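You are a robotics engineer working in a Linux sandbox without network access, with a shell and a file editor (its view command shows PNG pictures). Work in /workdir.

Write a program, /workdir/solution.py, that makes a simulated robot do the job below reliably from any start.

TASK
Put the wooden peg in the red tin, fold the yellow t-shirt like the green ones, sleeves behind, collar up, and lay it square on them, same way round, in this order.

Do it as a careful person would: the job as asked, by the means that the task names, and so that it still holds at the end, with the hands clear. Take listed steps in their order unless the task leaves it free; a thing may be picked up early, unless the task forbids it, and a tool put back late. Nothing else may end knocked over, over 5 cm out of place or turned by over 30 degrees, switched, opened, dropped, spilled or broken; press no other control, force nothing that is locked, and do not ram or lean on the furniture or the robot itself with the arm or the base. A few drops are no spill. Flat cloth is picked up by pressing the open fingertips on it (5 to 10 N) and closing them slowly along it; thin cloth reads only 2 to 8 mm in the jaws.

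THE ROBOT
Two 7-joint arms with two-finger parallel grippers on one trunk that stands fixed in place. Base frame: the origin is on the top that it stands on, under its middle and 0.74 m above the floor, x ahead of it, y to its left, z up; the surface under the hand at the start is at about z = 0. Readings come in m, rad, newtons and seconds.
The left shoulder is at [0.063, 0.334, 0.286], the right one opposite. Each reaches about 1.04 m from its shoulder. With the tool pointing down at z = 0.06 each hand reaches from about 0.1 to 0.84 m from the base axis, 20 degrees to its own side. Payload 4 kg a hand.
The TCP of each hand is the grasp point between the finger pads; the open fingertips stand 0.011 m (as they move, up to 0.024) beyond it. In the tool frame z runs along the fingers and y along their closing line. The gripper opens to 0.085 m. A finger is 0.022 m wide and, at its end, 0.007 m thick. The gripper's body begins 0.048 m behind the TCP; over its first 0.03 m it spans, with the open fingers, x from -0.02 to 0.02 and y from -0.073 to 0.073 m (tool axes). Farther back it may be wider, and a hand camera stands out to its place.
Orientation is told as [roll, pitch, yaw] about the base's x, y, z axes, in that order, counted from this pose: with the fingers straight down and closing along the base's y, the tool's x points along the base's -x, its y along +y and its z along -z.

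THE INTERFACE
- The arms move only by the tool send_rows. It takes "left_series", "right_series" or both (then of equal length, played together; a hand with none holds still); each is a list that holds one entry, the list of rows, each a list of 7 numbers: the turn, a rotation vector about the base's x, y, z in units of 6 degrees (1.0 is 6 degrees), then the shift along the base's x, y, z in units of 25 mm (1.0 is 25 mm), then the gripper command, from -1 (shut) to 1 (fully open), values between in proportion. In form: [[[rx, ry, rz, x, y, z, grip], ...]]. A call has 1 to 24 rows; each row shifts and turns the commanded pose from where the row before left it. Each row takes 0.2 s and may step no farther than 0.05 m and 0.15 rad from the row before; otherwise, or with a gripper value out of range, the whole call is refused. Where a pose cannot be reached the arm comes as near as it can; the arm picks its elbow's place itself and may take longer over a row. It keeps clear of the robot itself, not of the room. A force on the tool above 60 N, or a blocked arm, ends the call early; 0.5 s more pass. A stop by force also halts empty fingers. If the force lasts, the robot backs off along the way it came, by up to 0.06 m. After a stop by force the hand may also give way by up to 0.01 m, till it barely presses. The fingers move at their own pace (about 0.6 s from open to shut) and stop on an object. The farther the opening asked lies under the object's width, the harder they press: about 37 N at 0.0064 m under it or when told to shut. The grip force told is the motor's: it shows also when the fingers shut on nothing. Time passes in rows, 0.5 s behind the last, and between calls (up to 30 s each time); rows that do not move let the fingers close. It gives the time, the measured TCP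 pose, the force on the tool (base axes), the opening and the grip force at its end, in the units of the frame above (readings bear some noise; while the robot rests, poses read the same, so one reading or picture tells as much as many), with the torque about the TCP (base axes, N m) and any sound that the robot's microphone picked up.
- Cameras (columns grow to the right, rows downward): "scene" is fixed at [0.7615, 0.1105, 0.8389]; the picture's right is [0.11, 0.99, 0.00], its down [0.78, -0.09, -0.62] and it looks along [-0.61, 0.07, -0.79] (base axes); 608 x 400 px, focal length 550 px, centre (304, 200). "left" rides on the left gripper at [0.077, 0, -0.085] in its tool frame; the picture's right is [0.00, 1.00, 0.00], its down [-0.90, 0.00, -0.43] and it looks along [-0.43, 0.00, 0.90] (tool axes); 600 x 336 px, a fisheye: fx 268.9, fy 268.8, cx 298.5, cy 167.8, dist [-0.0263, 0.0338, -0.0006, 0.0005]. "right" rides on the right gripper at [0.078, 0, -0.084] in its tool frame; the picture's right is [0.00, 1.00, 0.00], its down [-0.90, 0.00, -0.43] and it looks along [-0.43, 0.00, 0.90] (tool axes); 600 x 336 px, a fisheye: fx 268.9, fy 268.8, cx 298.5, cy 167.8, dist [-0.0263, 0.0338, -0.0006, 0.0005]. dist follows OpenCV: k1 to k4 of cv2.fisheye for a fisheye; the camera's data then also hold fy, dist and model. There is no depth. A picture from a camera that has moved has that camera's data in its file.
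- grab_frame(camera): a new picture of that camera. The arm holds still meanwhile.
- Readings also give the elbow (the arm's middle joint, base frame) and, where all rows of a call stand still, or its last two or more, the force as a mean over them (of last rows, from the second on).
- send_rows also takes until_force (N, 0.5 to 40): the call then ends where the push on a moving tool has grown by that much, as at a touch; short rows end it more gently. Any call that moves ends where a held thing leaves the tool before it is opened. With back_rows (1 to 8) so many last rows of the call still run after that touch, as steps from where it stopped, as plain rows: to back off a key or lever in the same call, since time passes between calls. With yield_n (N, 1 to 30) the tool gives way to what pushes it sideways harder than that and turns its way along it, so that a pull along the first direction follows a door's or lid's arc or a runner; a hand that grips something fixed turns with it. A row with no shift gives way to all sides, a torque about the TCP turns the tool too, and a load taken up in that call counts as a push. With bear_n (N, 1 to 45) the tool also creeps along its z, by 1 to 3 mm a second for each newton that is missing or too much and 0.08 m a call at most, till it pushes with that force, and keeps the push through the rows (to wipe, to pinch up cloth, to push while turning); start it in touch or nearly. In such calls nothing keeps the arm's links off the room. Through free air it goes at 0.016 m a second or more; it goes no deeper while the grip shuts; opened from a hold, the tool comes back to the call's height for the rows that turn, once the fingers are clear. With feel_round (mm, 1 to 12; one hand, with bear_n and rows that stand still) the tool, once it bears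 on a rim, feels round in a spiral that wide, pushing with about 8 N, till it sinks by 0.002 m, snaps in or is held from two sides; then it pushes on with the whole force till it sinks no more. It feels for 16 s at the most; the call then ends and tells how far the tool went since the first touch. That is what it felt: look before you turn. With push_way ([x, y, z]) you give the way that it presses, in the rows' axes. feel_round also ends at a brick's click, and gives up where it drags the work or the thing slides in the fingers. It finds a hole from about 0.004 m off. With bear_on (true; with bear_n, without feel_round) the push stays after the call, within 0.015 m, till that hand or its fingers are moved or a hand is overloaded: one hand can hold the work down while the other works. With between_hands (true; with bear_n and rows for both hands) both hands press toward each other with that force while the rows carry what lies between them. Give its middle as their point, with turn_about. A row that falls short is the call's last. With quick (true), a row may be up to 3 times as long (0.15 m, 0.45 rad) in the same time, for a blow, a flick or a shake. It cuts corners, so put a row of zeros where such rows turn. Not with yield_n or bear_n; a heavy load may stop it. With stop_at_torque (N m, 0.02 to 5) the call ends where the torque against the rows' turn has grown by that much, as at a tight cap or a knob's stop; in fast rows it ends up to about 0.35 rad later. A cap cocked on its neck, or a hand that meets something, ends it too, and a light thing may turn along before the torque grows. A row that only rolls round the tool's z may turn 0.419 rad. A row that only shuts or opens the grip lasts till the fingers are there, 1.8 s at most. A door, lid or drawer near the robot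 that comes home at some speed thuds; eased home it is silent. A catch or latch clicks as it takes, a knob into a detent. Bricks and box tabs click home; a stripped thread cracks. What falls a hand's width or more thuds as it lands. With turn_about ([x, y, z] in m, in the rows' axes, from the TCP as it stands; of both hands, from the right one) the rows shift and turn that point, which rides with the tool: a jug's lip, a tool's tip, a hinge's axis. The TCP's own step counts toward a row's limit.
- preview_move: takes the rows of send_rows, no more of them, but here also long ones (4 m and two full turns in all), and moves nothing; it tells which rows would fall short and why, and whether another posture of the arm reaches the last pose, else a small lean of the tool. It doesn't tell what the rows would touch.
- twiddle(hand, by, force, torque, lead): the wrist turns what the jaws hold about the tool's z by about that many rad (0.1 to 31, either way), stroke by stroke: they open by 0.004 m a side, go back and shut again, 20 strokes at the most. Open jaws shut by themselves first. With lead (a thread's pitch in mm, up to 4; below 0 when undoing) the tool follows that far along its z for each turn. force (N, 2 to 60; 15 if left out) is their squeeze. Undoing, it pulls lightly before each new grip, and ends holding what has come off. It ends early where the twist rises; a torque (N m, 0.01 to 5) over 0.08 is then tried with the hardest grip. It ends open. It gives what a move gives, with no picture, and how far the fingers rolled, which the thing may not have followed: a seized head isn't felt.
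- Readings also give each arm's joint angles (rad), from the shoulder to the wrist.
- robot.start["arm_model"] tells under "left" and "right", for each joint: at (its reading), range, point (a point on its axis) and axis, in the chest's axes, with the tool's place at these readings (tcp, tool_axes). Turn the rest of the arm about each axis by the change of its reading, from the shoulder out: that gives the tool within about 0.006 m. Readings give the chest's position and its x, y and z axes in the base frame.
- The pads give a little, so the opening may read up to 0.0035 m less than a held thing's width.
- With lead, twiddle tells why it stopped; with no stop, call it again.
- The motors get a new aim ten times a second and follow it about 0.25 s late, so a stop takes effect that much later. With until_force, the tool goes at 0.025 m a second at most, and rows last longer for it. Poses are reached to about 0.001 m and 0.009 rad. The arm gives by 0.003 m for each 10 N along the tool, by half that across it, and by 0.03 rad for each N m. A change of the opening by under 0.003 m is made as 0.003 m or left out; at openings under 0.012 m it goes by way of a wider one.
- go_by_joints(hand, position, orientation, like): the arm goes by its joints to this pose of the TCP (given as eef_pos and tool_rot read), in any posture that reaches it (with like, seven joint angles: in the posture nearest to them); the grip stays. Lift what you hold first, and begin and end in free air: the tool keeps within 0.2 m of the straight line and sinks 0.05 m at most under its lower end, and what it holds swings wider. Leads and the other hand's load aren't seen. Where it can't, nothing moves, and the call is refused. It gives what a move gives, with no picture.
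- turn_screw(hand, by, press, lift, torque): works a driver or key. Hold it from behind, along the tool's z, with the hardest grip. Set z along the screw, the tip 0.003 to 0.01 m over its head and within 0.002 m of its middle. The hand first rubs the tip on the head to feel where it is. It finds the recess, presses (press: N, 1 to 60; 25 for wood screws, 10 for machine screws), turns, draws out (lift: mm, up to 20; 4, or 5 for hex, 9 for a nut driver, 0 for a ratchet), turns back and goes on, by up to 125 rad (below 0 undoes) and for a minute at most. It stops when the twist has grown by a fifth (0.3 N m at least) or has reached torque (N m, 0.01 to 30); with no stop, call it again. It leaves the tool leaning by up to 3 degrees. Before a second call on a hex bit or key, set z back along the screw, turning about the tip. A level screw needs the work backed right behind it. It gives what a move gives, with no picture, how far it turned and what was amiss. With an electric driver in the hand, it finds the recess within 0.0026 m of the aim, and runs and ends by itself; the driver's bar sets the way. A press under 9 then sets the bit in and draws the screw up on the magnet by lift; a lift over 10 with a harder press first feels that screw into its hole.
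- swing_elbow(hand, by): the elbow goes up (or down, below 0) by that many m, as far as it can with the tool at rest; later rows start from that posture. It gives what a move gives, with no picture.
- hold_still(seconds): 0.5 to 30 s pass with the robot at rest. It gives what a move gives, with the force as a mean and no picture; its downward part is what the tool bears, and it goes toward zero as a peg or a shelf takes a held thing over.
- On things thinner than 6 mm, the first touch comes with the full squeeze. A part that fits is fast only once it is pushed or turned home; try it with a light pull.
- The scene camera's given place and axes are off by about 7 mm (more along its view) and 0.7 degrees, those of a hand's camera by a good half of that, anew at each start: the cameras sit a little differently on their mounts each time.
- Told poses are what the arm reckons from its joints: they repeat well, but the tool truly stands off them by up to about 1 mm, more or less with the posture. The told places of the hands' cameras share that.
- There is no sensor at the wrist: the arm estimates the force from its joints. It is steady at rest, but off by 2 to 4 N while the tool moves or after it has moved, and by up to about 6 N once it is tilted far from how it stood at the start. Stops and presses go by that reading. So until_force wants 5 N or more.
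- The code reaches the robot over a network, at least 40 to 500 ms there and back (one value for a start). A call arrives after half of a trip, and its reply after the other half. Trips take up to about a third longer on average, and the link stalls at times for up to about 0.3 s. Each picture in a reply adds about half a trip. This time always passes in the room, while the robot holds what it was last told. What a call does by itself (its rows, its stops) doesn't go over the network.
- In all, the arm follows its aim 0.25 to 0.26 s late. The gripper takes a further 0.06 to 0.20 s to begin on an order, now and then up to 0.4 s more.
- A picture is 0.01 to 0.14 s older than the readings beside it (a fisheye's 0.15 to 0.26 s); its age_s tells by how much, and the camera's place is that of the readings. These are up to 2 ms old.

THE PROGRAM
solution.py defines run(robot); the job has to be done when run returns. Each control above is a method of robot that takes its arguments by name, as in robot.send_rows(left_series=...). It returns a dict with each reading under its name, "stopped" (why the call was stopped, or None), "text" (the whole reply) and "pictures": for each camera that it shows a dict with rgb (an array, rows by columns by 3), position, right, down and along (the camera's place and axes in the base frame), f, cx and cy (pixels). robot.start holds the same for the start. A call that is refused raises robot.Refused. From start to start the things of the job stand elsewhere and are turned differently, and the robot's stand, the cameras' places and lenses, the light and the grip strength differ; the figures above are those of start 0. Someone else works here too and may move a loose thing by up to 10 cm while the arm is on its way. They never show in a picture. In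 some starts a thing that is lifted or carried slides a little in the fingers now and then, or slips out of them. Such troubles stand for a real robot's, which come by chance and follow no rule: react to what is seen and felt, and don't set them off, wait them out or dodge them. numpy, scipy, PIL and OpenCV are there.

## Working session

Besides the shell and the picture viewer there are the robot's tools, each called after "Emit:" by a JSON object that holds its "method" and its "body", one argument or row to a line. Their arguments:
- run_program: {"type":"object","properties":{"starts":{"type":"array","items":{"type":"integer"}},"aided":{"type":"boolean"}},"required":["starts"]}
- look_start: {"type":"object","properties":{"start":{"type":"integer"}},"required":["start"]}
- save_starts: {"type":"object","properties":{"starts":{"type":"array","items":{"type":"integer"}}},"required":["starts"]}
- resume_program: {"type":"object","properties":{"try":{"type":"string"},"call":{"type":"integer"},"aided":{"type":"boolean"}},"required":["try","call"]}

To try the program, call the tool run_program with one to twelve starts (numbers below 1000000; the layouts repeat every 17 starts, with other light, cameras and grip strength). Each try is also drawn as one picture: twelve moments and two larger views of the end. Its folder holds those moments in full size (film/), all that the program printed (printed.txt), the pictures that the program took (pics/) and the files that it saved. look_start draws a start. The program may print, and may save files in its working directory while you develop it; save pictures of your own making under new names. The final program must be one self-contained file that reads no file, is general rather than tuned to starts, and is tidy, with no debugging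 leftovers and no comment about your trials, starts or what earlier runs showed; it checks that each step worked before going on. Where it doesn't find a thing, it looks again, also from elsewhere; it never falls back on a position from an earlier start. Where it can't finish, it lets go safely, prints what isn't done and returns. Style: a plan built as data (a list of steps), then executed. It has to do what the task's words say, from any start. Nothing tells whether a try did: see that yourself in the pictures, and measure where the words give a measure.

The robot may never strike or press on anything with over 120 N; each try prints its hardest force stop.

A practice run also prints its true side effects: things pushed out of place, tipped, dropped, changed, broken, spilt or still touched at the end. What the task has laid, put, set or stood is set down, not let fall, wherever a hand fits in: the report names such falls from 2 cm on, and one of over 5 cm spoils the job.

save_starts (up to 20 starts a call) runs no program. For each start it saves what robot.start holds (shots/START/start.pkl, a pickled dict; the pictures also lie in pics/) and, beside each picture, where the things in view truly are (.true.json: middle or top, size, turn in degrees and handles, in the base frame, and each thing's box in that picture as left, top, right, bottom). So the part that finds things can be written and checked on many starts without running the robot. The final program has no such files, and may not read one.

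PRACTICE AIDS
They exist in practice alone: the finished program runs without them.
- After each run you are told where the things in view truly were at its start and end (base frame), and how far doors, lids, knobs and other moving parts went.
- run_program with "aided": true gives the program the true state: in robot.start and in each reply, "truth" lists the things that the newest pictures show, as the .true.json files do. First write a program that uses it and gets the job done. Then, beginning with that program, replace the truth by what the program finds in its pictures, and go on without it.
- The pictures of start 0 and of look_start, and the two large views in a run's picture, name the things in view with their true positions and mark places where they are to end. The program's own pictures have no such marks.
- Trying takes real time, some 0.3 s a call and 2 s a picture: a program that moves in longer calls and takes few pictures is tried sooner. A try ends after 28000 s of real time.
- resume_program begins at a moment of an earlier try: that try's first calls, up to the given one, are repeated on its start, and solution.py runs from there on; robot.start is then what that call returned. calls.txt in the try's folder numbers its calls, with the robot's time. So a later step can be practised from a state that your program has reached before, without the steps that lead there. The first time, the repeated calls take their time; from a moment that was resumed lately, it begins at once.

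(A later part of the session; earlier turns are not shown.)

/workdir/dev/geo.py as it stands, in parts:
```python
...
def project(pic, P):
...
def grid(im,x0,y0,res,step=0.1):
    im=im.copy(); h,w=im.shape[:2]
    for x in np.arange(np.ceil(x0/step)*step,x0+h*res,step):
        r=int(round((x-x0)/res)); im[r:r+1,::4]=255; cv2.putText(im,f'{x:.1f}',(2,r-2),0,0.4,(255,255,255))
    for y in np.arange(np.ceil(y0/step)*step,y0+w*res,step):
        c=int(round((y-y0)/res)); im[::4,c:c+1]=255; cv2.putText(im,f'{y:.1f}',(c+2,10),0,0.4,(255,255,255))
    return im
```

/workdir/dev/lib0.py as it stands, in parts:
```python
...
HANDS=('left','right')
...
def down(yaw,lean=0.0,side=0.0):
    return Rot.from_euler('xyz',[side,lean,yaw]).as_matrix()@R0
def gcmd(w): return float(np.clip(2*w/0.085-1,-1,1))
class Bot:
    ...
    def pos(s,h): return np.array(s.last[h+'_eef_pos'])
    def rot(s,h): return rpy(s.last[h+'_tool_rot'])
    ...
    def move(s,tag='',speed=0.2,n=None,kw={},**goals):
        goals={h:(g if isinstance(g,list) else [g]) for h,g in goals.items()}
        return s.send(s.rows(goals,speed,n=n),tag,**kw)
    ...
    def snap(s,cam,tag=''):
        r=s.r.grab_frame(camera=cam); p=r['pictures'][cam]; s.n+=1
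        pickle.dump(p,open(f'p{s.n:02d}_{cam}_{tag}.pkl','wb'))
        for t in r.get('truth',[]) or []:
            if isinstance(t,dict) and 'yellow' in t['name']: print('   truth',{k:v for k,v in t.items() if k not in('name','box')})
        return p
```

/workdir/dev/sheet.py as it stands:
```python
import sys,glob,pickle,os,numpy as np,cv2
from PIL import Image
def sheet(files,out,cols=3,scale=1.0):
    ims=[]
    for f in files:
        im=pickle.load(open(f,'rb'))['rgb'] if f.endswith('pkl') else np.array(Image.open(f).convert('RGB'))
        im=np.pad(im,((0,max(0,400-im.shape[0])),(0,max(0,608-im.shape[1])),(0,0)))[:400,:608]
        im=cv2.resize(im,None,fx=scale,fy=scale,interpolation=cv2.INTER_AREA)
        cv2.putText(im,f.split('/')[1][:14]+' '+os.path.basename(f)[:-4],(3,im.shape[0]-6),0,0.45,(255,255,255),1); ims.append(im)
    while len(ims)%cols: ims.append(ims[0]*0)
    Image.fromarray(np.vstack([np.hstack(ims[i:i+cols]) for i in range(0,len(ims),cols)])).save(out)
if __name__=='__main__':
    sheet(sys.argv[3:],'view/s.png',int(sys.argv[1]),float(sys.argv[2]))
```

View /workdir/view/a.png

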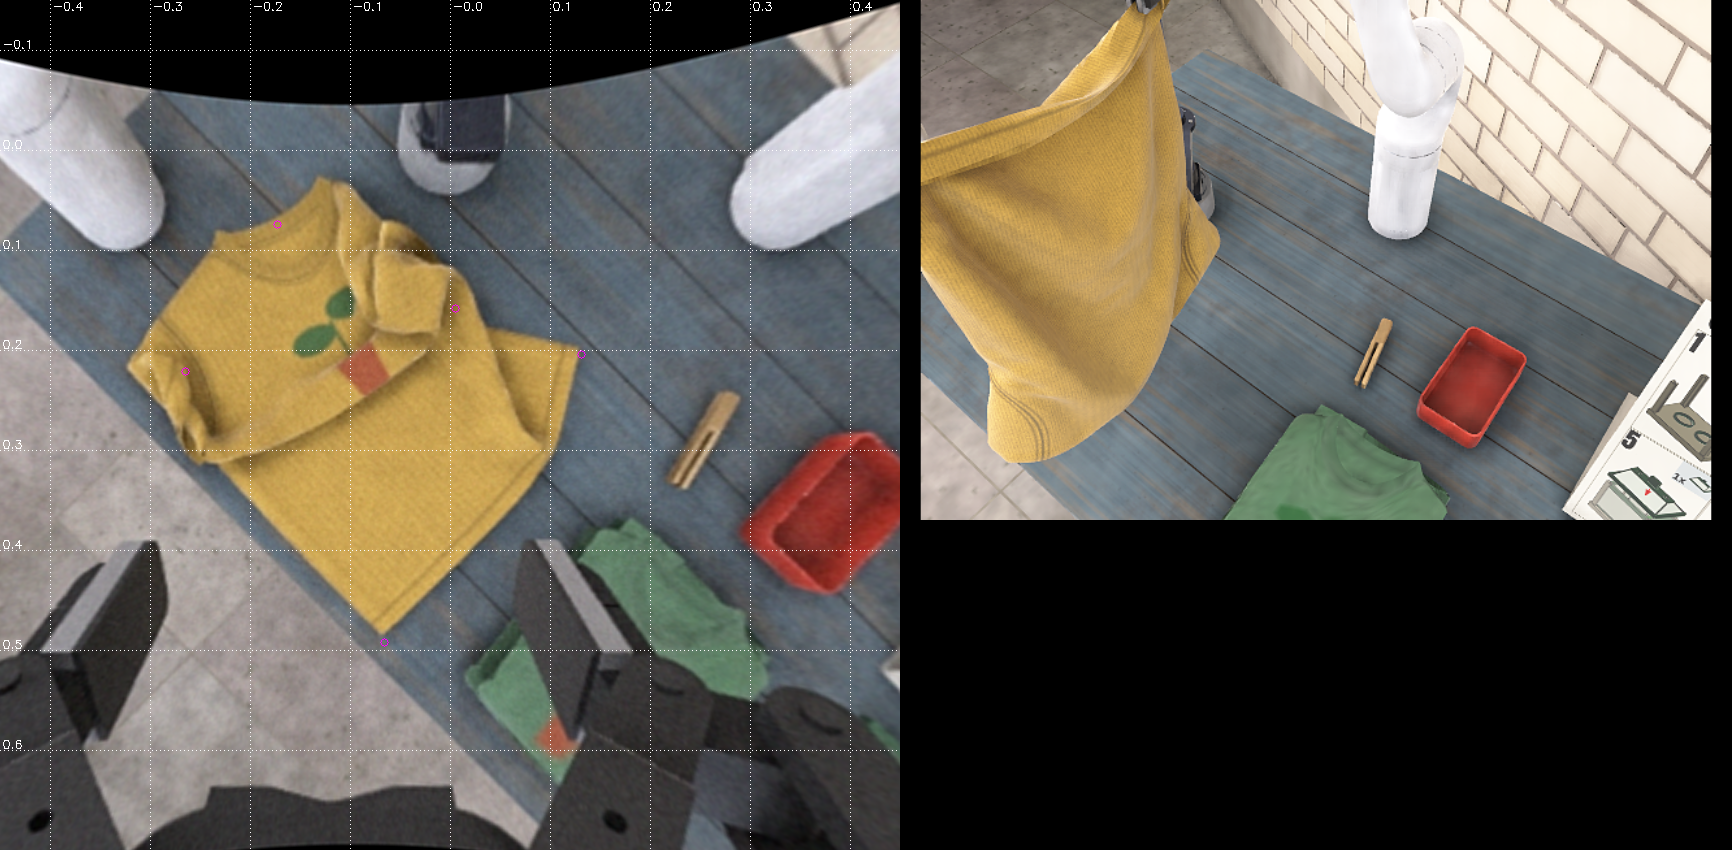

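```bash
cd /workdir; cat >> dev/lib0.py <<'EOF'
Z=np.array([0,0,1.])
SH={'left':np.array([0.063,0.334,0.286]),'right':np.array([0.063,-0.334,0.286])}
def unit(v): v=np.asarray(v,float); return v/np.linalg.norm(v)
def v3(p,z=0.0): return np.array([p[0],p[1],z],float)
def hd(a): return np.array([np.cos(a),np.sin(a),0])
def tool(cam,lean=0.0,roll=0.0):
    # cam: horizontal direction of the camera side; lean>0: wrist toward cam side; roll>0: wrist toward Z x cam
    x=unit(v3(cam)); z=-Z; y=np.cross(z,x)
    R=np.stack([x,y,z],1)
    return Rot.from_rotvec(-roll*x).as_matrix()@Rot.from_rotvec(lean*np.cross(Z,x)).as_matrix()@R
def margin(h,p,R):
    w=p-0.31*R[:,2]-SH[h]; d=np.linalg.norm(w)
    m=min((d-0.265)/0.3,(0.715-d)/0.3)
    if m<0: return m
    e=w/d; up=unit(Z-e*e[2]); a=(0.421**2-0.314**2+d*d)/(2*d); el=a*e+np.sqrt(0.421**2-a*a)*up
    return min(m,1.9-np.arccos(np.clip(unit(w-el)@R[:,2],-1,1)))
def fit(h,p,cam,roll=0.0):
    best=None
    for l in sorted(np.radians(np.arange(-50,51,1)),key=abs):
        R=tool(cam,l,roll); m=margin(h,p,R)
        if m>=0: return R
        if best is None or m>best[0]: best=(m,R)
    return best[1]
def pose(h,tip,cam,g=None,roll=0.0):
    # tip: place of the closed finger tips
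    R=fit(h,tip+0.024*Z,cam,roll); return (tip-0.024*R[:,2],R,g)
def thing(robot,name):
    return [t for t in robot.start['truth'] if name in t['name']][0]
def log(s,tag):
    L=s.last
    print(f"[{tag}] t={L['t']} real={time.time()-s.t0:.0f} stop={L['stopped']}", *[f"\n    {h[0]}: {L[h+'_eef_pos']} w={L[h+'_width']} g={L[h+'_grasp_force']} F={L[h+'_ft_force']} q={np.round(L[h+'_joint angles'],1).tolist()} el={np.round(L[h+'_elbow'],2).tolist()}" for h in HANDS],flush=True)
Bot.log=log
def pinch(b,spots,w=0.04,n=4):
    g=gcmd(w)
    b.move('down',**{h:pose(h,p+0.012*Z,c,g) for h,(p,c) in spots.items()})
    b.move('press',n=8,kw=dict(bear_n=7,push_way=[0,0,-1]),**{h:(None,None,g) for h in spots})
    b.move('close',n=n,kw=dict(bear_n=7,push_way=[0,0,-1]),**{h:(None,None,-1) for h in spots})
EOF
cat > dev/e2.py <<'EOF'
def run(robot):
    b=Bot(robot); T=thing(robot,'yellow'); A,B=[v3(c) for c in T['own_corners'][:2]]
    A0=np.array([0.492,-0.066,0]); B0=np.array([0.204,0.131,0])
    d=np.arctan2(*(B-A)[1::-1])-np.arctan2(*(B0-A0)[1::-1]); Rd=Rot.from_rotvec(d*Z).as_matrix()
    tf=lambda p: Rd@(v3(p)-A0)+A
    S=tf([0.149,-0.248]); H=tf([0.4216,-0.028]); aS=hd(np.radians(27)+d); aH=hd(np.radians(48.5)+d)
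    pile=thing(robot,'folded'); B_=pile['yaw']>70
    u=hd(np.pi/2 if B_ else np.pi/4); v=np.cross(u,Z); ve=0.51 if B_ else 0.41
    uh=v3(pile['centre'])@u-0.108-0.035
    faceup=abs(A[0]-0.496)>0.001
    g=gcmd(0.04)
    b.move('turn',left=[([0.40,0.27,0.33],down(-1.1),g),(H+0.25*Z+0.06*u,tool(aH),g)],right=[([0.36,-0.15,0.3],down(-1.3),g),pose('right',S+0.2*Z+0.05*u,aS,g)],speed=0.24)
    b.move('over',left=pose('left',H+0.1*Z,aH,g),right=pose('right',S+0.1*Z,aS,g))
    pinch(b,{'left':(H,aH),'right':(S,aS)})
    L=0.405
    def both(c,z,L,ax=u,roll=0.0,g=None):
        return pose('left',v3(c,z)+ax*L/2,ax,g,roll),pose('right',v3(c,z)-ax*L/2,ax,g,roll)
    def go(tag,ws,**k): b.move(tag,left=[w[0] for w in ws],right=[w[1] for w in ws],**k)
    mid=(S+H)/2; uc=uh-L/2
    go('lift',[both(mid,0.06,0.36,unit(H-S)),both(mid-0.04*v,0.2,0.385),both(uc*u+(ve-0.22)*v,0.38,L)])
    b.snap('scene','hang'); b.snap('left','hang')
    if faceup:
        go('lay',[both(uc*u+(ve-0.31)*v,0.37,L),both(uc*u+(ve-0.24)*v,0.27,L),both(uc*u+(ve-0.12)*v,0.12,L,roll=-0.3),both(uc*u+(ve-0.015)*v,0.015,L,roll=-0.6)],speed=0.16); sg=1
    else:
        go('lay',[both(uc*u+(ve+0.02)*v,0.37,L),both(uc*u+(ve-0.07)*v,0.27,L),both(uc*u+(ve-0.21)*v,0.12,L,roll=0.3),both(uc*u+(ve-0.32)*v,0.015,L,roll=0.6)],speed=0.16); sg=-1
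    b.snap('scene','laid'); b.snap('left','laid')
    g=gcmd(0.03)
    b.move('open',left=(None,None,g),right=(None,None,g),n=2)
    b.move('away',**{h:[(b.pos(h)-0.05*b.rot(h)[:,2],None,g),(b.pos(h)+0.2*Z+0.05*u,tool(u,0.1),g)] for h in HANDS})
    b.move('look',left=([0.35,0.33,0.36],down(-1.5),g),right=([0.36,-0.1,0.40],down(-1.2),g),speed=0.24)
    b.move('look',right=([0.36,-0.1,0.40],down(0,0.45),1),speed=0.24)
    b.snap('scene','end'); b.snap('right','end')
EOF
cat dev/lib0.py dev/e2.py > solution.py; python3 -c "
exec(open('solution.py').read())
print(np.round(tool([1,0,0],0.3,0),2)); print(np.round(tool([1,0,0],0,0.3),2)); print(np.round(tool([-1,0,0]),2))
p=pose('right',np.array([0.149,-0.248,0]),hd(0.47)); print(p, np.degrees(np.arccos(-p[1][2,2])))
"
```

```text
[[ 0.96  0.   -0.3 ]
 [ 0.   -1.    0.  ]
 [-0.3   0.   -0.96]]
[[ 1.    0.    0.  ]
 [ 0.   -0.96 -0.3 ]
 [ 0.    0.3  -0.96]]
[[-1.  0.  0.]
 [ 0.  1.  0.]
 [ 0.  0. -1.]]
(array([ 0.15937378, -0.24273047,  0.02099087]), array([[ 7.79783195e-01,  4.52886285e-01, -4.32240883e-01],
       [ 3.96103270e-01, -8.91568288e-01, -2.19563628e-01],
       [-4.84809620e-01,  1.86170503e-17, -8.74619707e-01]]), None) 29.00000000000001
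```

Emit:
{"method": "run_program", "body": {
  "starts": [0,5,6],
  "aided": true
}}

```text
start 0: the program ran to its end; ended at 36 s after 17 calls; force stops 0; side effects: none; picture: runs/004_start0/film.png
truly, at the start (base frame, m): wooden peg middle [0.297, 0.252, 0.008], turned -31.0 degrees; tin top [0.368, 0.364, 0.004], turned 47.0 degrees; yellow gardening t-shirt middle [0.229, -0.096, 0.011], its own corners (two of the hem, then the upper outer ends) [[0.492, -0.066, 0.004], [0.204, 0.131, 0.002], [0.158, 0.005, 0.001], [0.221, -0.265, 0.019]], the middle of its top edge [0.075, -0.173, 0.002], 62% lying open; red tin middle [0.368, 0.364, 0.02], turned 47.0 degrees; leaflet middle [0.609, 0.65, 0.133], turned 45.0 degrees; case roof middle [0.707, 0.439, 0.045], turned 45.0 degrees; folded green t-shirt middle [0.517, 0.162, 0.031], turned 48.0 degrees; folded green t-shirt middle [0.515, 0.157, 0.01], turned 45.0 degrees; pothos cutting middle [0.781, 0.308, 0.052], turned 45.0 degrees
truly, at the end (base frame, m): wooden peg middle [0.297, 0.252, 0.008], turned -31.0 degrees; tin top [0.368, 0.364, 0.004], turned 47.0 degrees; yellow gardening t-shirt middle [0.284, -0.124, 0.008], its own corners (two of the hem, then the upper outer ends) [[0.541, -0.02, 0.002], [0.39, 0.121, 0.002], [0.046, -0.059, 0.002], [0.219, -0.229, 0.001]], the middle of its top edge [0.169, -0.297, 0.01], 67% lying open; red tin middle [0.368, 0.364, 0.02], turned 47.0 degrees; folded green t-shirt middle [0.517, 0.162, 0.031], turned 48.0 degrees; folded green t-shirt middle [0.515, 0.157, 0.01], turned 45.0 degrees
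2.3, -0.6, 0.9, 1.8] el=[0.34, -0.37, 0.59]
   truth {'centre': [0.284, -0.124, 0.009], 'corners': [[0.547, -0.035, 0.004], [0.384, 0.13, 0.002], [0.04, -0.08, 0.01], [0.217, -0.34, 0.014]], 'top_z': 0.038, 'own_corners': [[0.542, -0.026, 0.001], [0.39, 0.121, 0.002], [0.046, -0.059, 0.002], [0.219, -0.229, 0.001]], 'lies_open': 0.66, 'neck': [0.17, -0.297, 0.01]}
   truth {'centre': [0.284, -0.124, 0.009], 'corners': [[0.547, -0.035, 0.004], [0.384, 0.13, 0.002], [0.04, -0.08, 0.01], [0.217, -0.34, 0.014]], 'top_z': 0.038, 'own_corners': [[0.542, -0.026, 0.001], [0.39, 0.121, 0.002], [0.046, -0.059, 0.002], [0.219, -0.229, 0.001]], 'lies_open': 0.66, 'neck': [0.17, -0.297, 0.01]}
[open] t=25.9 real=324 stop=None 
    l: [0.5106, -0.059, 0.0289] w=0.0304 g=0.0 F=[-1.7, -1.4, 5.0] q=[1.1, 1.7, 0.8, 0.1, 0.1, 2.0, -1.4] el=[0.27, -0.04, 0.24] 
    r: [0.2415, -0.3363, 0.0357] w=0.0304 g=0.0 F=[1.3, 1.5, 2.7] q=[-0.1, 0.7, 0.4, 2.3, -0.6, 0.9, 1.8] el=[0.34, -0.38, 0.59]
[away] t=26.9 real=332 stop=None 
    l: [0.5105, -0.059, 0.0289] w=0.0304 g=0.1 F=[-1.4, -1.4, 5.2] q=[1.1, 1.7, 0.8, 0.1, 0.1, 2.0, -1.4] el=[0.27, -0.03, 0.24] 
    r: [0.2515, -0.3465, 0.0563] w=0.0304 g=0.0 F=[0.9, 1.4, -0.3] q=[-0.1, 0.7, 0.4, 2.2, -0.5, 0.9, 1.8] el=[0.33, -0.38, 0.61]
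[look] t=31.7 real=355 stop=None 
    l: [0.3501, 0.3302, 0.3585] w=0.03 g=0.0 F=[0.0, -0.2, 1.9] q=[1.2, -0.2, 1.1, 1.8, 0.2, 1.5, -1.8] el=[0.04, 0.4, 0.7] 
    r: [0.3601, -0.1014, 0.3988] w=0.0304 g=0.1 F=[-0.7, 1.9, 0.3] q=[0.6, 0.2, -0.0, 1.4, 0.0, 1.6, 1.3] el=[0.11, -0.3, 0.7]
[look] t=35.4 real=362 stop=None 
    l: [0.3501, 0.3293, 0.3585] w=0.03 g=0.0 F=[-0.2, -0.4, 1.3] q=[1.2, -0.2, 1.1, 1.8, 0.2, 1.5, -1.8] el=[0.04, 0.4, 0.7] 
    r: [0.3591, -0.0989, 0.3999] w=0.0852 g=0.1 F=[0.0, 1.2, 0.8] q=[0.4, 0.4, -0.1, 1.1, -0.2, 2.0, 2.6] el=[0.22, -0.26, 0.67]
   truth {'centre': [0.284, -0.124, 0.008], 'corners': [[0.548, -0.028, 0.002], [0.384, 0.13, 0.002], [0.04, -0.08, 0.01], [0.221, -0.345, 0.011]], 'top_z': 0.034, 'own_corners': [[0.541, -0.02, 0.002], [0.39, 0.121, 0.002], [0.046, -0.059, 0.002], [0.219, -0.229, 0.001]], 'lies_open': 0.67, 'neck': [0.169, -0.297, 0.01]}
   truth {'centre': [0.284, -0.124, 0.008], 'corners': [[0.548, -0.028, 0.002], [0.384, 0.13, 0.002], [0.04, -0.08, 0.01], [0.221, -0.345, 0.011]], 'top_z': 0.034, 'own_corners': [[0.541, -0.02, 0.002], [0.39, 0.121, 0.002], [0.046, -0.059, 0.002], [0.219, -0.229, 0.001]], 'lies_open': 0.67, 'neck': [0.169, -0.297, 0.01]}

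start 5: the program ran to its end; ended at 37 s after 18 calls; force stops 0; side effects: none; picture: runs/004_start5/film.png
truly, at the start (base frame, m): wooden peg middle [0.308, 0.214, 0.008], turned 62.0 degrees; tin top [0.392, 0.355, 0.004], turned 37.0 degrees; yellow gardening t-shirt middle [0.236, -0.095, 0.011], its own corners (two of the hem, then the upper outer ends) [[0.496, -0.046, 0.004], [0.194, 0.129, 0.002], [0.158, 0.0, 0.001], [0.241, -0.264, 0.019]], the middle of its top edge [0.089, -0.184, 0.002], 62% lying open; red tin middle [0.392, 0.355, 0.02], turned 37.0 degrees; leaflet middle [0.609, 0.65, 0.133], turned 45.0 degrees; folded green t-shirt middle [0.525, 0.164, 0.031], turned 47.0 degrees; folded green t-shirt middle [0.524, 0.159, 0.01], turned 45.0 degrees; case roof middle [0.707, 0.439, 0.045], turned 45.0 degrees
truly, at the end (base frame, m): wooden peg middle [0.308, 0.214, 0.008], turned 62.0 degrees; tin top [0.392, 0.355, 0.004], turned 37.0 degrees; yellow gardening t-shirt middle [0.24, -0.078, 0.005], its own corners (two of the hem, then the upper outer ends) [[0.39, 0.134, 0.015], [0.518, 0.003, 0.002], [0.309, -0.314, -0.019], [0.163, -0.19, 0.017]], the middle of its top edge [0.065, -0.204, 0.002], 74% lying open; red tin middle [0.392, 0.355, 0.02], turned 37.0 degrees; folded green t-shirt middle [0.525, 0.164, 0.031], turned 47.0 degrees; folded green t-shirt middle [0.524, 0.159, 0.01], turned 45.0 degrees
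0.13, 0.66]
   truth {'centre': [0.244, -0.081, 0.013], 'corners': [[0.526, -0.005, 0.002], [0.347, 0.171, 0.044], [0.037, -0.169, 0.03], [0.29, -0.318, -0.004]], 'top_z': 0.087, 'own_corners': [[0.393, 0.129, 0.022], [0.518, 0.003, 0.002], [0.309, -0.314, -0.019], [0.163, -0.189, 0.017]], 'lies_open': 0.67, 'neck': [0.065, -0.198, 0.002]}
   truth {'centre': [0.244, -0.081, 0.013], 'corners': [[0.526, -0.005, 0.002], [0.347, 0.171, 0.044], [0.036, -0.169, 0.031], [0.29, -0.318, -0.004]], 'top_z': 0.087, 'own_corners': [[0.393, 0.129, 0.022], [0.518, 0.003, 0.002], [0.309, -0.314, -0.019], [0.163, -0.189, 0.017]], 'lies_open': 0.67, 'neck': [0.065, -0.198, 0.002]}
[open] t=28.5 real=368 stop=None 
    l: [0.3371, 0.1609, 0.0757] w=0.0295 g=0.0 F=[-0.4, 0.0, -0.4] q=[-0.6, 0.8, -0.9, 2.5, -0.2, 0.0, -0.6] el=[0.29, 0.5, 0.6] 
    r: [0.0547, -0.1407, 0.0926] w=0.0304 g=0.1 F=[1.0, 1.7, 1.2] q=[1.6, 0.5, -0.4, 2.3, 0.5, 0.9, -1.6] el=[0.06, -0.13, 0.66]
[away] t=29.3 real=370 stop=None 
    l: [0.3353, 0.1739, 0.0969] w=0.0295 g=0.1 F=[-0.4, 1.5, 0.0] q=[-0.7, 0.7, -0.9, 2.4, -0.2, 0.1, -0.6] el=[0.25, 0.51, 0.62] 
    r: [0.0547, -0.1408, 0.0926] w=0.0304 g=0.2 F=[1.0, 1.8, 1.2] q=[1.6, 0.5, -0.4, 2.3, 0.5, 0.9, -1.6] el=[0.06, -0.13, 0.66]
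[look] t=33.7 real=376 stop=None 
    l: [0.35, 0.3297, 0.3599] w=0.0295 g=0.1 F=[-0.1, 2.3, -0.1] q=[-1.0, -0.1, -0.9, 1.7, -0.1, 1.5, -1.5] el=[0.04, 0.31, 0.71] 
    r: [0.359, -0.0996, 0.3998] w=0.0304 g=0.0 F=[0.4, 0.5, -0.7] q=[0.5, 0.2, -0.2, 1.4, 0.0, 1.6, 1.3] el=[0.12, -0.3, 0.7]
[look] t=37.0 real=380 stop=None 
    l: [0.35, 0.3297, 0.3599] w=0.0295 g=0.0 F=[-0.2, 2.3, -0.1] q=[-1.0, -0.1, -0.9, 1.7, -0.1, 1.5, -1.5] el=[0.04, 0.31, 0.71] 
    r: [0.3613, -0.0998, 0.3992] w=0.0853 g=0.0 F=[-1.5, 0.7, 0.2] q=[0.3, 0.5, -0.4, 1.1, -0.1, 2.0, 2.5] el=[0.24, -0.28, 0.66]
   truth {'centre': [0.24, -0.078, 0.005], 'corners': [[0.526, -0.006, 0.002], [0.336, 0.189, 0.002], [0.016, -0.15, 0.013], [0.29, -0.318, -0.004]], 'top_z': 0.035, 'own_corners': [[0.39, 0.134, 0.015], [0.518, 0.003, 0.002], [0.309, -0.314, -0.019], [0.163, -0.19, 0.017]], 'lies_open': 0.74, 'neck': [0.065, -0.204, 0.002]}
   truth {'centre': [0.24, -0.078, 0.005], 'corners': [[0.526, -0.006, 0.002], [0.336, 0.189, 0.002], [0.016, -0.15, 0.013], [0.29, -0.318, -0.004]], 'top_z': 0.035, 'own_corners': [[0.39, 0.134, 0.015], [0.518, 0.003, 0.002], [0.309, -0.314, -0.019], [0.163, -0.19, 0.017]], 'lies_open': 0.74, 'neck': [0.065, -0.204, 0.002]}

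start 6: the program ran to its end; ended at 39 s after 17 calls; force stops 0; side effects: none; picture: runs/004_start6/film.png
truly, at the start (base frame, m): wooden peg middle [0.161, 0.187, 0.008], turned -120.0 degrees; tin top [0.005, 0.218, 0.004], turned 87.0 degrees; yellow gardening t-shirt middle [0.311, -0.14, 0.011], its own corners (two of the hem, then the upper outer ends) [[0.476, 0.067, 0.004], [0.133, 0.002, 0.002], [0.19, -0.12, 0.001], [0.426, -0.264, 0.019]], the middle of its top edge [0.258, -0.304, 0.002], 62% lying open; folded green t-shirt middle [0.351, 0.319, 0.031], turned 89.0 degrees; folded green t-shirt middle [0.353, 0.317, 0.01], turned 87.0 degrees; pothos cutting middle [0.435, 0.57, 0.052], turned 90.0 degrees; case roof middle [0.29, 0.61, 0.045], turned 90.0 degrees; mint cutting middle [0.435, 0.68, 0.056], turned 90.0 degrees
truly, at the end (base frame, m): wooden peg middle [0.161, 0.187, 0.008], turned -120.0 degrees; tin top [0.005, 0.218, 0.004], turned 87.0 degrees; yellow gardening t-shirt middle [0.384, -0.049, 0.007], its own corners (two of the hem, then the upper outer ends) [[0.454, 0.209, 0.002], [0.294, 0.201, 0.002], [0.188, -0.167, 0.001], [0.387, -0.177, 0.001]], the middle of its top edge [0.421, -0.264, 0.008], 69% lying open; folded green t-shirt middle [0.351, 0.319, 0.031], turned 89.0 degrees; folded green t-shirt middle [0.353, 0.317, 0.01], turned 87.0 degrees; pothos cutting middle [0.435, 0.57, 0.052], turned 90.0 degrees; case roof middle [0.29, 0.61, 0.045], turned 90.0 degrees
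1.4] el=[0.43, -0.27, 0.47]
   truth {'centre': [0.383, -0.049, 0.007], 'corners': [[0.505, 0.2, 0.023], [0.271, 0.204, 0.002], [0.187, -0.192, 0.013], [0.474, -0.276, 0.009]], 'top_z': 0.031, 'own_corners': [[0.456, 0.209, 0.002], [0.294, 0.201, 0.002], [0.188, -0.167, 0.001], [0.387, -0.177, 0.001]], 'lies_open': 0.68, 'neck': [0.421, -0.264, 0.008]}
   truth {'centre': [0.383, -0.049, 0.007], 'corners': [[0.505, 0.2, 0.023], [0.271, 0.204, 0.002], [0.187, -0.192, 0.013], [0.474, -0.276, 0.009]], 'top_z': 0.031, 'own_corners': [[0.456, 0.209, 0.002], [0.294, 0.201, 0.002], [0.188, -0.167, 0.001], [0.387, -0.177, 0.001]], 'lies_open': 0.68, 'neck': [0.421, -0.264, 0.008]}
[open] t=29.0 real=324 stop=None 
    l: [0.5089, 0.1762, 0.0346] w=0.0304 g=0.1 F=[-0.4, 1.4, -0.9] q=[0.5, 1.2, 0.6, 1.0, -0.5, 1.7, -1.5] el=[0.41, 0.16, 0.44] 
    r: [0.5099, -0.2287, 0.0347] w=0.0296 g=0.0 F=[0.1, 2.6, 0.6] q=[0.2, 1.1, 0.0, 1.1, -0.1, 1.6, 1.4] el=[0.43, -0.27, 0.47]
[away] t=31.4 real=336 stop=None 
    l: [0.5083, 0.2266, 0.2356] w=0.0304 g=0.1 F=[0.3, 0.9, 0.3] q=[0.6, 0.5, 0.7, 1.6, -0.4, 1.2, -1.4] el=[0.22, 0.22, 0.66] 
    r: [0.509, -0.1781, 0.2355] w=0.0296 g=0.1 F=[-2.1, 1.2, -0.7] q=[0.4, 0.5, 0.1, 1.5, 0.1, 1.2, 1.2] el=[0.24, -0.26, 0.66]
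[look] t=34.1 real=342 stop=None 
    l: [0.3503, 0.3297, 0.3599] w=0.0304 g=0.2 F=[1.4, 0.1, 0.5] q=[0.8, -0.1, 0.8, 1.8, 0.1, 1.5, -1.7] el=[0.04, 0.36, 0.71] 
    r: [0.3606, -0.1006, 0.3999] w=0.0296 g=0.0 F=[-1.1, 0.1, 1.2] q=[0.6, 0.2, -0.1, 1.4, 0.0, 1.6, 1.3] el=[0.12, -0.3, 0.7]
[look] t=37.8 real=346 stop=None 
    l: [0.3505, 0.3296, 0.3599] w=0.0304 g=0.0 F=[1.5, 0.2, 0.3] q=[0.8, -0.1, 0.8, 1.8, 0.1, 1.5, -1.7] el=[0.04, 0.36, 0.71] 
    r: [0.3589, -0.0996, 0.3991] w=0.0853 g=0.1 F=[-1.5, 1.4, -0.4] q=[0.4, 0.4, -0.2, 1.1, -0.2, 2.0, 2.5] el=[0.23, -0.27, 0.67]
   truth {'centre': [0.384, -0.049, 0.007], 'corners': [[0.506, 0.2, 0.014], [0.271, 0.204, 0.002], [0.187, -0.192, 0.013], [0.518, -0.242, 0.008]], 'top_z': 0.028, 'own_corners': [[0.454, 0.209, 0.002], [0.294, 0.201, 0.002], [0.188, -0.167, 0.001], [0.387, -0.177, 0.001]], 'lies_open': 0.69, 'neck': [0.421, -0.264, 0.008]}
   truth {'centre': [0.384, -0.049, 0.007], 'corners': [[0.506, 0.2, 0.014], [0.271, 0.204, 0.002], [0.187, -0.192, 0.013], [0.518, -0.242, 0.008]], 'top_z': 0.028, 'own_corners': [[0.454, 0.209, 0.002], [0.294, 0.201, 0.002], [0.188, -0.167, 0.001], [0.387, -0.177, 0.001]], 'lies_open': 0.69, 'neck': [0.421, -0.264, 0.008]}
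```

```bash
cd /workdir; grep -v truth runs/004_start0/printed.txt | head -30| cut -c1-200;  grep -v truth runs/004_start5/printed.txt | sed -n 10,24p| cut -c1-200; python3 dev/sheet.py 4 0.75 runs/004_start{0,5,6}/p0{1,3,5,6}*.pkl
```

```text
[turn] t=5.1 real=8 stop=None 
    l: [0.4637, 0.0137, 0.2497] w=0.04 g=0.1 F=[0.3, -0.2, 0.8] q=[1.0, 0.6, 0.6, 1.3, -0.3, 1.3, -1.2] el=[0.19, 0.13, 0.64] 
    r: [0.1838, -0.214, 0.2233] w=0.04 g=0.0 F=[-0.6, 1.6, 0.7] q=[0.8, -0.2, 0.1, 2.4, 0.0, 1.0, -0.3] el=[-0.0, -0.41, 0.69]
[over] t=6.7 real=12 stop=None 
    l: [0.4214, -0.0278, 0.1238] w=0.04 g=0.0 F=[0.3, 1.9, 1.5] q=[1.1, 0.7, 0.6, 1.6, -0.4, 1.0, -1.3] el=[0.18, 0.09, 0.61] 
    r: [0.1575, -0.2438, 0.1224] w=0.04 g=0.1 F=[0.8, 1.6, 0.1] q=[0.7, 0.3, 0.2, 2.4, -0.1, 0.8, -0.0] el=[0.14, -0.26, 0.69]
[down] t=8.1 real=17 stop=None 
    l: [0.4214, -0.0277, 0.0365] w=0.04 g=0.1 F=[0.2, -0.3, 2.6] q=[1.1, 0.8, 0.5, 1.6, -0.5, 0.8, -1.2] el=[0.21, 0.06, 0.57] 
    r: [0.1587, -0.2426, 0.0331] w=0.04 g=0.0 F=[0.8, 0.1, 0.8] q=[0.7, 0.7, 0.1, 2.4, -0.2, 0.6, 0.1] el=[0.27, -0.17, 0.62]
[press] t=10.4 real=43 stop=None 
    l: [0.4217, -0.0278, 0.0248] w=0.0404 g=0.7 F=[-0.4, 1.4, 6.0] q=[1.1, 0.9, 0.5, 1.6, -0.5, 0.8, -1.2] el=[0.22, 0.05, 0.56] 
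    r: [0.1588, -0.2421, 0.0269] w=0.0404 g=0.6 F=[1.3, -0.1, 7.3] q=[0.7, 0.7, 0.1, 2.4, -0.2, 0.6, 0.1] el=[0.27, -0.17, 0.61]
[close] t=13.8 real=98 stop=None 
    l: [0.4224, -0.028, 0.0266] w=0.0032 g=37.1 F=[-0.8, 0.8, 7.3] q=[1.1, 0.8, 0.5, 1.6, -0.5, 0.8, -1.2] el=[0.22, 0.05, 0.56] 
    r: [0.1584, -0.2424, 0.0283] w=0.0036 g=36.9 F=[1.3, -0.4, 7.0] q=[0.7, 0.7, 0.1, 2.4, -0.2, 0.6, 0.1] el=[0.27, -0.17, 0.61]
[lift] t=17.0 real=169 stop=None 
    l: [0.3716, 0.1041, 0.4018] w=0.0032 g=37.1 F=[0.1, -1.5, -0.4] q=[1.2, 0.2, 0.7, 1.4, -0.1, 1.6, -1.3] el=[0.1, 0.26, 0.7] 
    r: [0.0869, -0.1832, 0.4016] w=0.0036 g=36.2 F=[1.3, 1.3, -0.8] q=[1.0, -0.4, -0.2, 1.8, -0.1, 1.7, -0.4] el=[-0.02, -0.47, 0.67]
[lay] t=23.4 real=294 stop=None 
    l: [0.5096, -0.0589, 0.0277] w=0.0032 g=36.9 F=[-2.7, 1.2, 4.2] q=[1.1, 1.7, 0.8, 0.1, 0.1, 2.0, -1.4] el=[0.27, -0.03, 0.24] 
    r: [0.2416, -0.3365, 0.0354] w=0.0032 g=37.0 F=[1.5, 1.7, 2.0] q=[-0.1, 0.7, 0.4, 2.3, -0.6, 0.9, 1.8] el=[0.34, -0.37, 0.59]
[open] t=25.9 real=324 stop=None 
    l: [0.5106, -0.059, 0.0289] w=0.0304 g=0.0 F=[-1.7, -1.4, 5.0] q=[1.1, 1.7, 0.8, 0.1, 0.1, 2.0, -1.4] el=[0.27, -0.04, 0.24] 
    r: [0.2415, -0.3363, 0.0357] w=0.0304 g=0.0 F=[1.3, 1.5, 2.7] q=[-0.1, 0.7, 0.4, 2.3, -0.6, 0.9, 1.8] el=[0.34, -0.38, 0.59]
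[away] t=26.9 real=332 stop=None 
    l: [0.5105, -0.059, 0.0289] w=0.0304 g=0.1 F=[-1.4, -1.4, 5.2] q=[1.1, 1.7, 0.8, 0.1, 0.1, 2.0, -1.4] el=[0.27, -0.03, 0.24] 
    r: [0.2515, -0.3465, 0.0563] w=0.0304 g=0.0 F=[0.9, 1.4, -0.3] q=[-0.1, 0.7, 0.4, 2.2, -0.5, 0.9, 1.8] el=[0.33, -0.38, 0.61]
[look] t=31.7 real=355 stop=None 
    l: [0.3501, 0.3302, 0.3585] w=0.03 g=0.0 F=[0.0, -0.2, 1.9] q=[1.2, -0.2, 1.1, 1.8, 0.2, 1.5, -1.8] el=[0.04, 0.4, 0.7] 
    r: [0.3601, -0.1014, 0.3988] w=0.0304 g=0.1 F=[-0.7, 1.9, 0.3] q=[0.6, 0.2, -0.0, 1.4, 0.0, 1.6, 1.3] el=[0.11, -0.3, 0.7]
[press] t=9.6 real=45 stop=None 
    l: [0.4237, -0.0138, 0.0249] w=0.04 g=1.0 F=[-1.8, 2.5, 7.7] q=[0.8, 0.8, 0.1, 1.7, -0.1, 0.7, -1.6] el=[0.27, 0.12, 0.58] 
    r: [0.1768, -0.2471, 0.0267] w=0.0409 g=0.7 F=[-1.5, 0.5, 7.0] q=[0.7, 0.7, 0.1, 2.4, -0.1, 0.5, 0.1] el=[0.27, -0.18, 0.62]
[close] t=16.9 real=173 stop=None 
    l: [0.4238, -0.0144, 0.0267] w=0.0043 g=7.1 F=[-2.3, 2.7, 7.3] q=[0.8, 0.8, 0.1, 1.7, -0.1, 0.7, -1.6] el=[0.27, 0.12, 0.58] 
    r: [0.176, -0.2468, 0.0283] w=0.0037 g=27.5 F=[-1.0, 0.6, 6.8] q=[0.7, 0.6, 0.1, 2.4, -0.1, 0.5, 0.1] el=[0.26, -0.18, 0.62]
[lift] t=19.8 real=244 stop=None 
    l: [0.3761, 0.1107, 0.4006] w=0.004 g=6.4 F=[-0.6, 1.3, 0.0] q=[0.7, 0.2, 0.1, 1.4, -0.0, 1.6, -1.4] el=[0.12, 0.29, 0.7] 
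    r: [0.0916, -0.1777, 0.4008] w=0.0037 g=27.6 F=[-0.4, -0.4, -0.8] q=[0.9, -0.4, -0.2, 1.8, -0.1, 1.7, -0.3] el=[-0.04, -0.46, 0.67]
[lay] t=26.0 real=344 stop=None 
    l: [0.3513, 0.1427, 0.0979] w=0.0037 g=5.6 F=[0.0, 0.5, 0.8] q=[-0.4, 0.5, -0.8, 2.4, -0.3, 0.1, -0.7] el=[0.25, 0.42, 0.65] 
    r: [0.0601, -0.1468, 0.1003] w=0.0037 g=28.3 F=[0.6, 0.0, 0.1] q=[1.6, 0.4, -0.4, 2.3, 0.4, 0.9, -1.5] el=[0.07, -0.15, 0.67]
[lay] t=26.8 real=353 stop=None 
    l: [0.337, 0.1609, 0.0758] w=0.0037 g=5.5 F=[-0.1, 0.3, -0.2] q=[-0.6, 0.8, -0.9, 2.5, -0.2, 0.0, -0.6] el=[0.29, 0.5, 0.6] 
    r: [0.0546, -0.1407, 0.0925] w=0.0037 g=27.6 F=[0.7, 1.1, 1.3] q=[1.6, 0.5, -0.4, 2.3, 0.5, 0.9, -1.6] el=[0.06, -0.13, 0.66]
```

View /workdir/view/s.png

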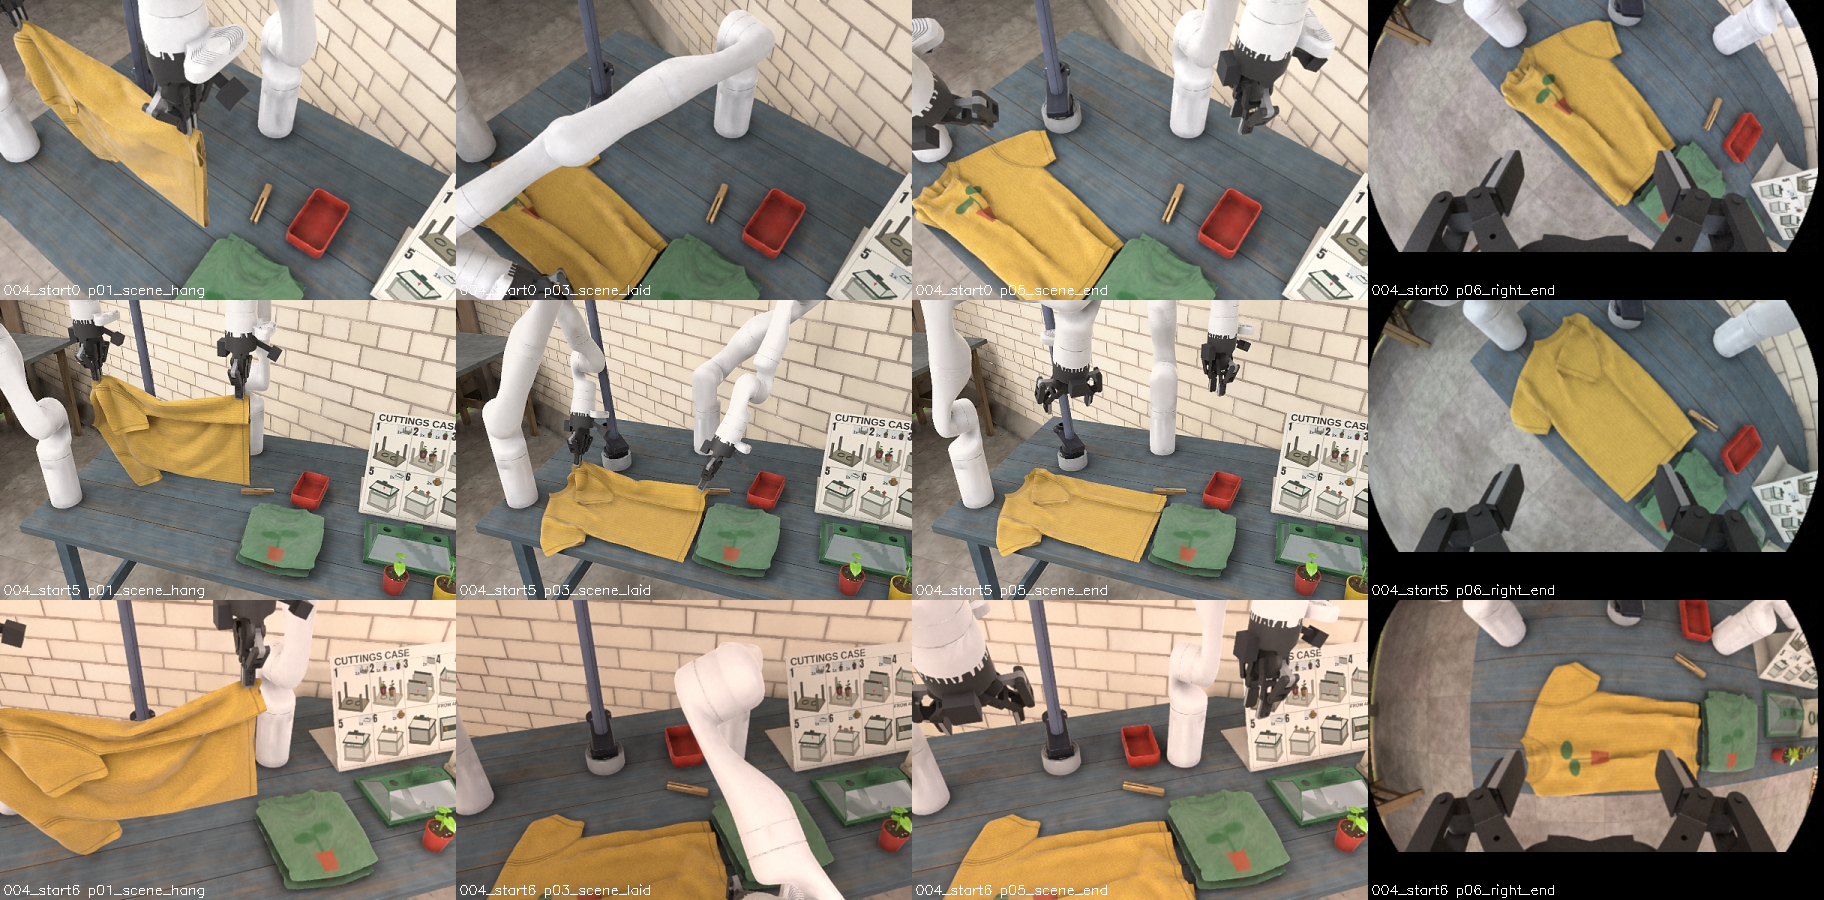

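```bash
cd /workdir; cat > dev/top.py <<'EOF'
import sys; sys.path.insert(0,'dev')
from geo import *
import pickle
from PIL import Image
def top(p,ang,u0=-0.25,u1=0.65,v0=-0.08,v1=0.56,res=0.0012,z=0.0):
    u=np.array([np.cos(ang),np.sin(ang),0]); v=np.cross(u,[0,0,1])
    V,U=np.meshgrid(np.arange(v0,v1,res),np.arange(u0,u1,res),indexing='ij')
    a,b=project(p,U[...,None]*u+V[...,None]*v+[0,0,z])
    return grid(cv2.remap(p['rgb'],a.astype('f4'),b.astype('f4'),cv2.INTER_CUBIC),v0,u0,res)
if __name__=='__main__':
    ims=[]; cols=int(sys.argv[1]); res=float(sys.argv[2])
    for f in sys.argv[3:]:
        n=int(f.split('start')[1].split('/')[0].split('_')[0])%17
        p=pickle.load(open(f,'rb'))
        im=top(p,np.pi/2,-0.4,0.5,0.02,0.58,res) if n==6 else top(p,np.pi/4,-0.25,0.65,-0.08,0.48,res)
        im=im[:int(0.555/res),:int(0.895/res)].copy()
        cv2.putText(im,f[5:-4],(3,im.shape[0]-6),0,0.45,(255,255,255),1); ims.append(im)
    while len(ims)%cols: ims.append(ims[0]*0)
    Image.fromarray(np.vstack([np.hstack(ims[i:i+cols]) for i in range(0,len(ims),cols)])).save('view/s.png')
EOF
python3 dev/top.py 2 0.0011 runs/004_start{0,5,6}/p06*.pkl runs/003_start0/p01*
```

```text
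(no output)
```

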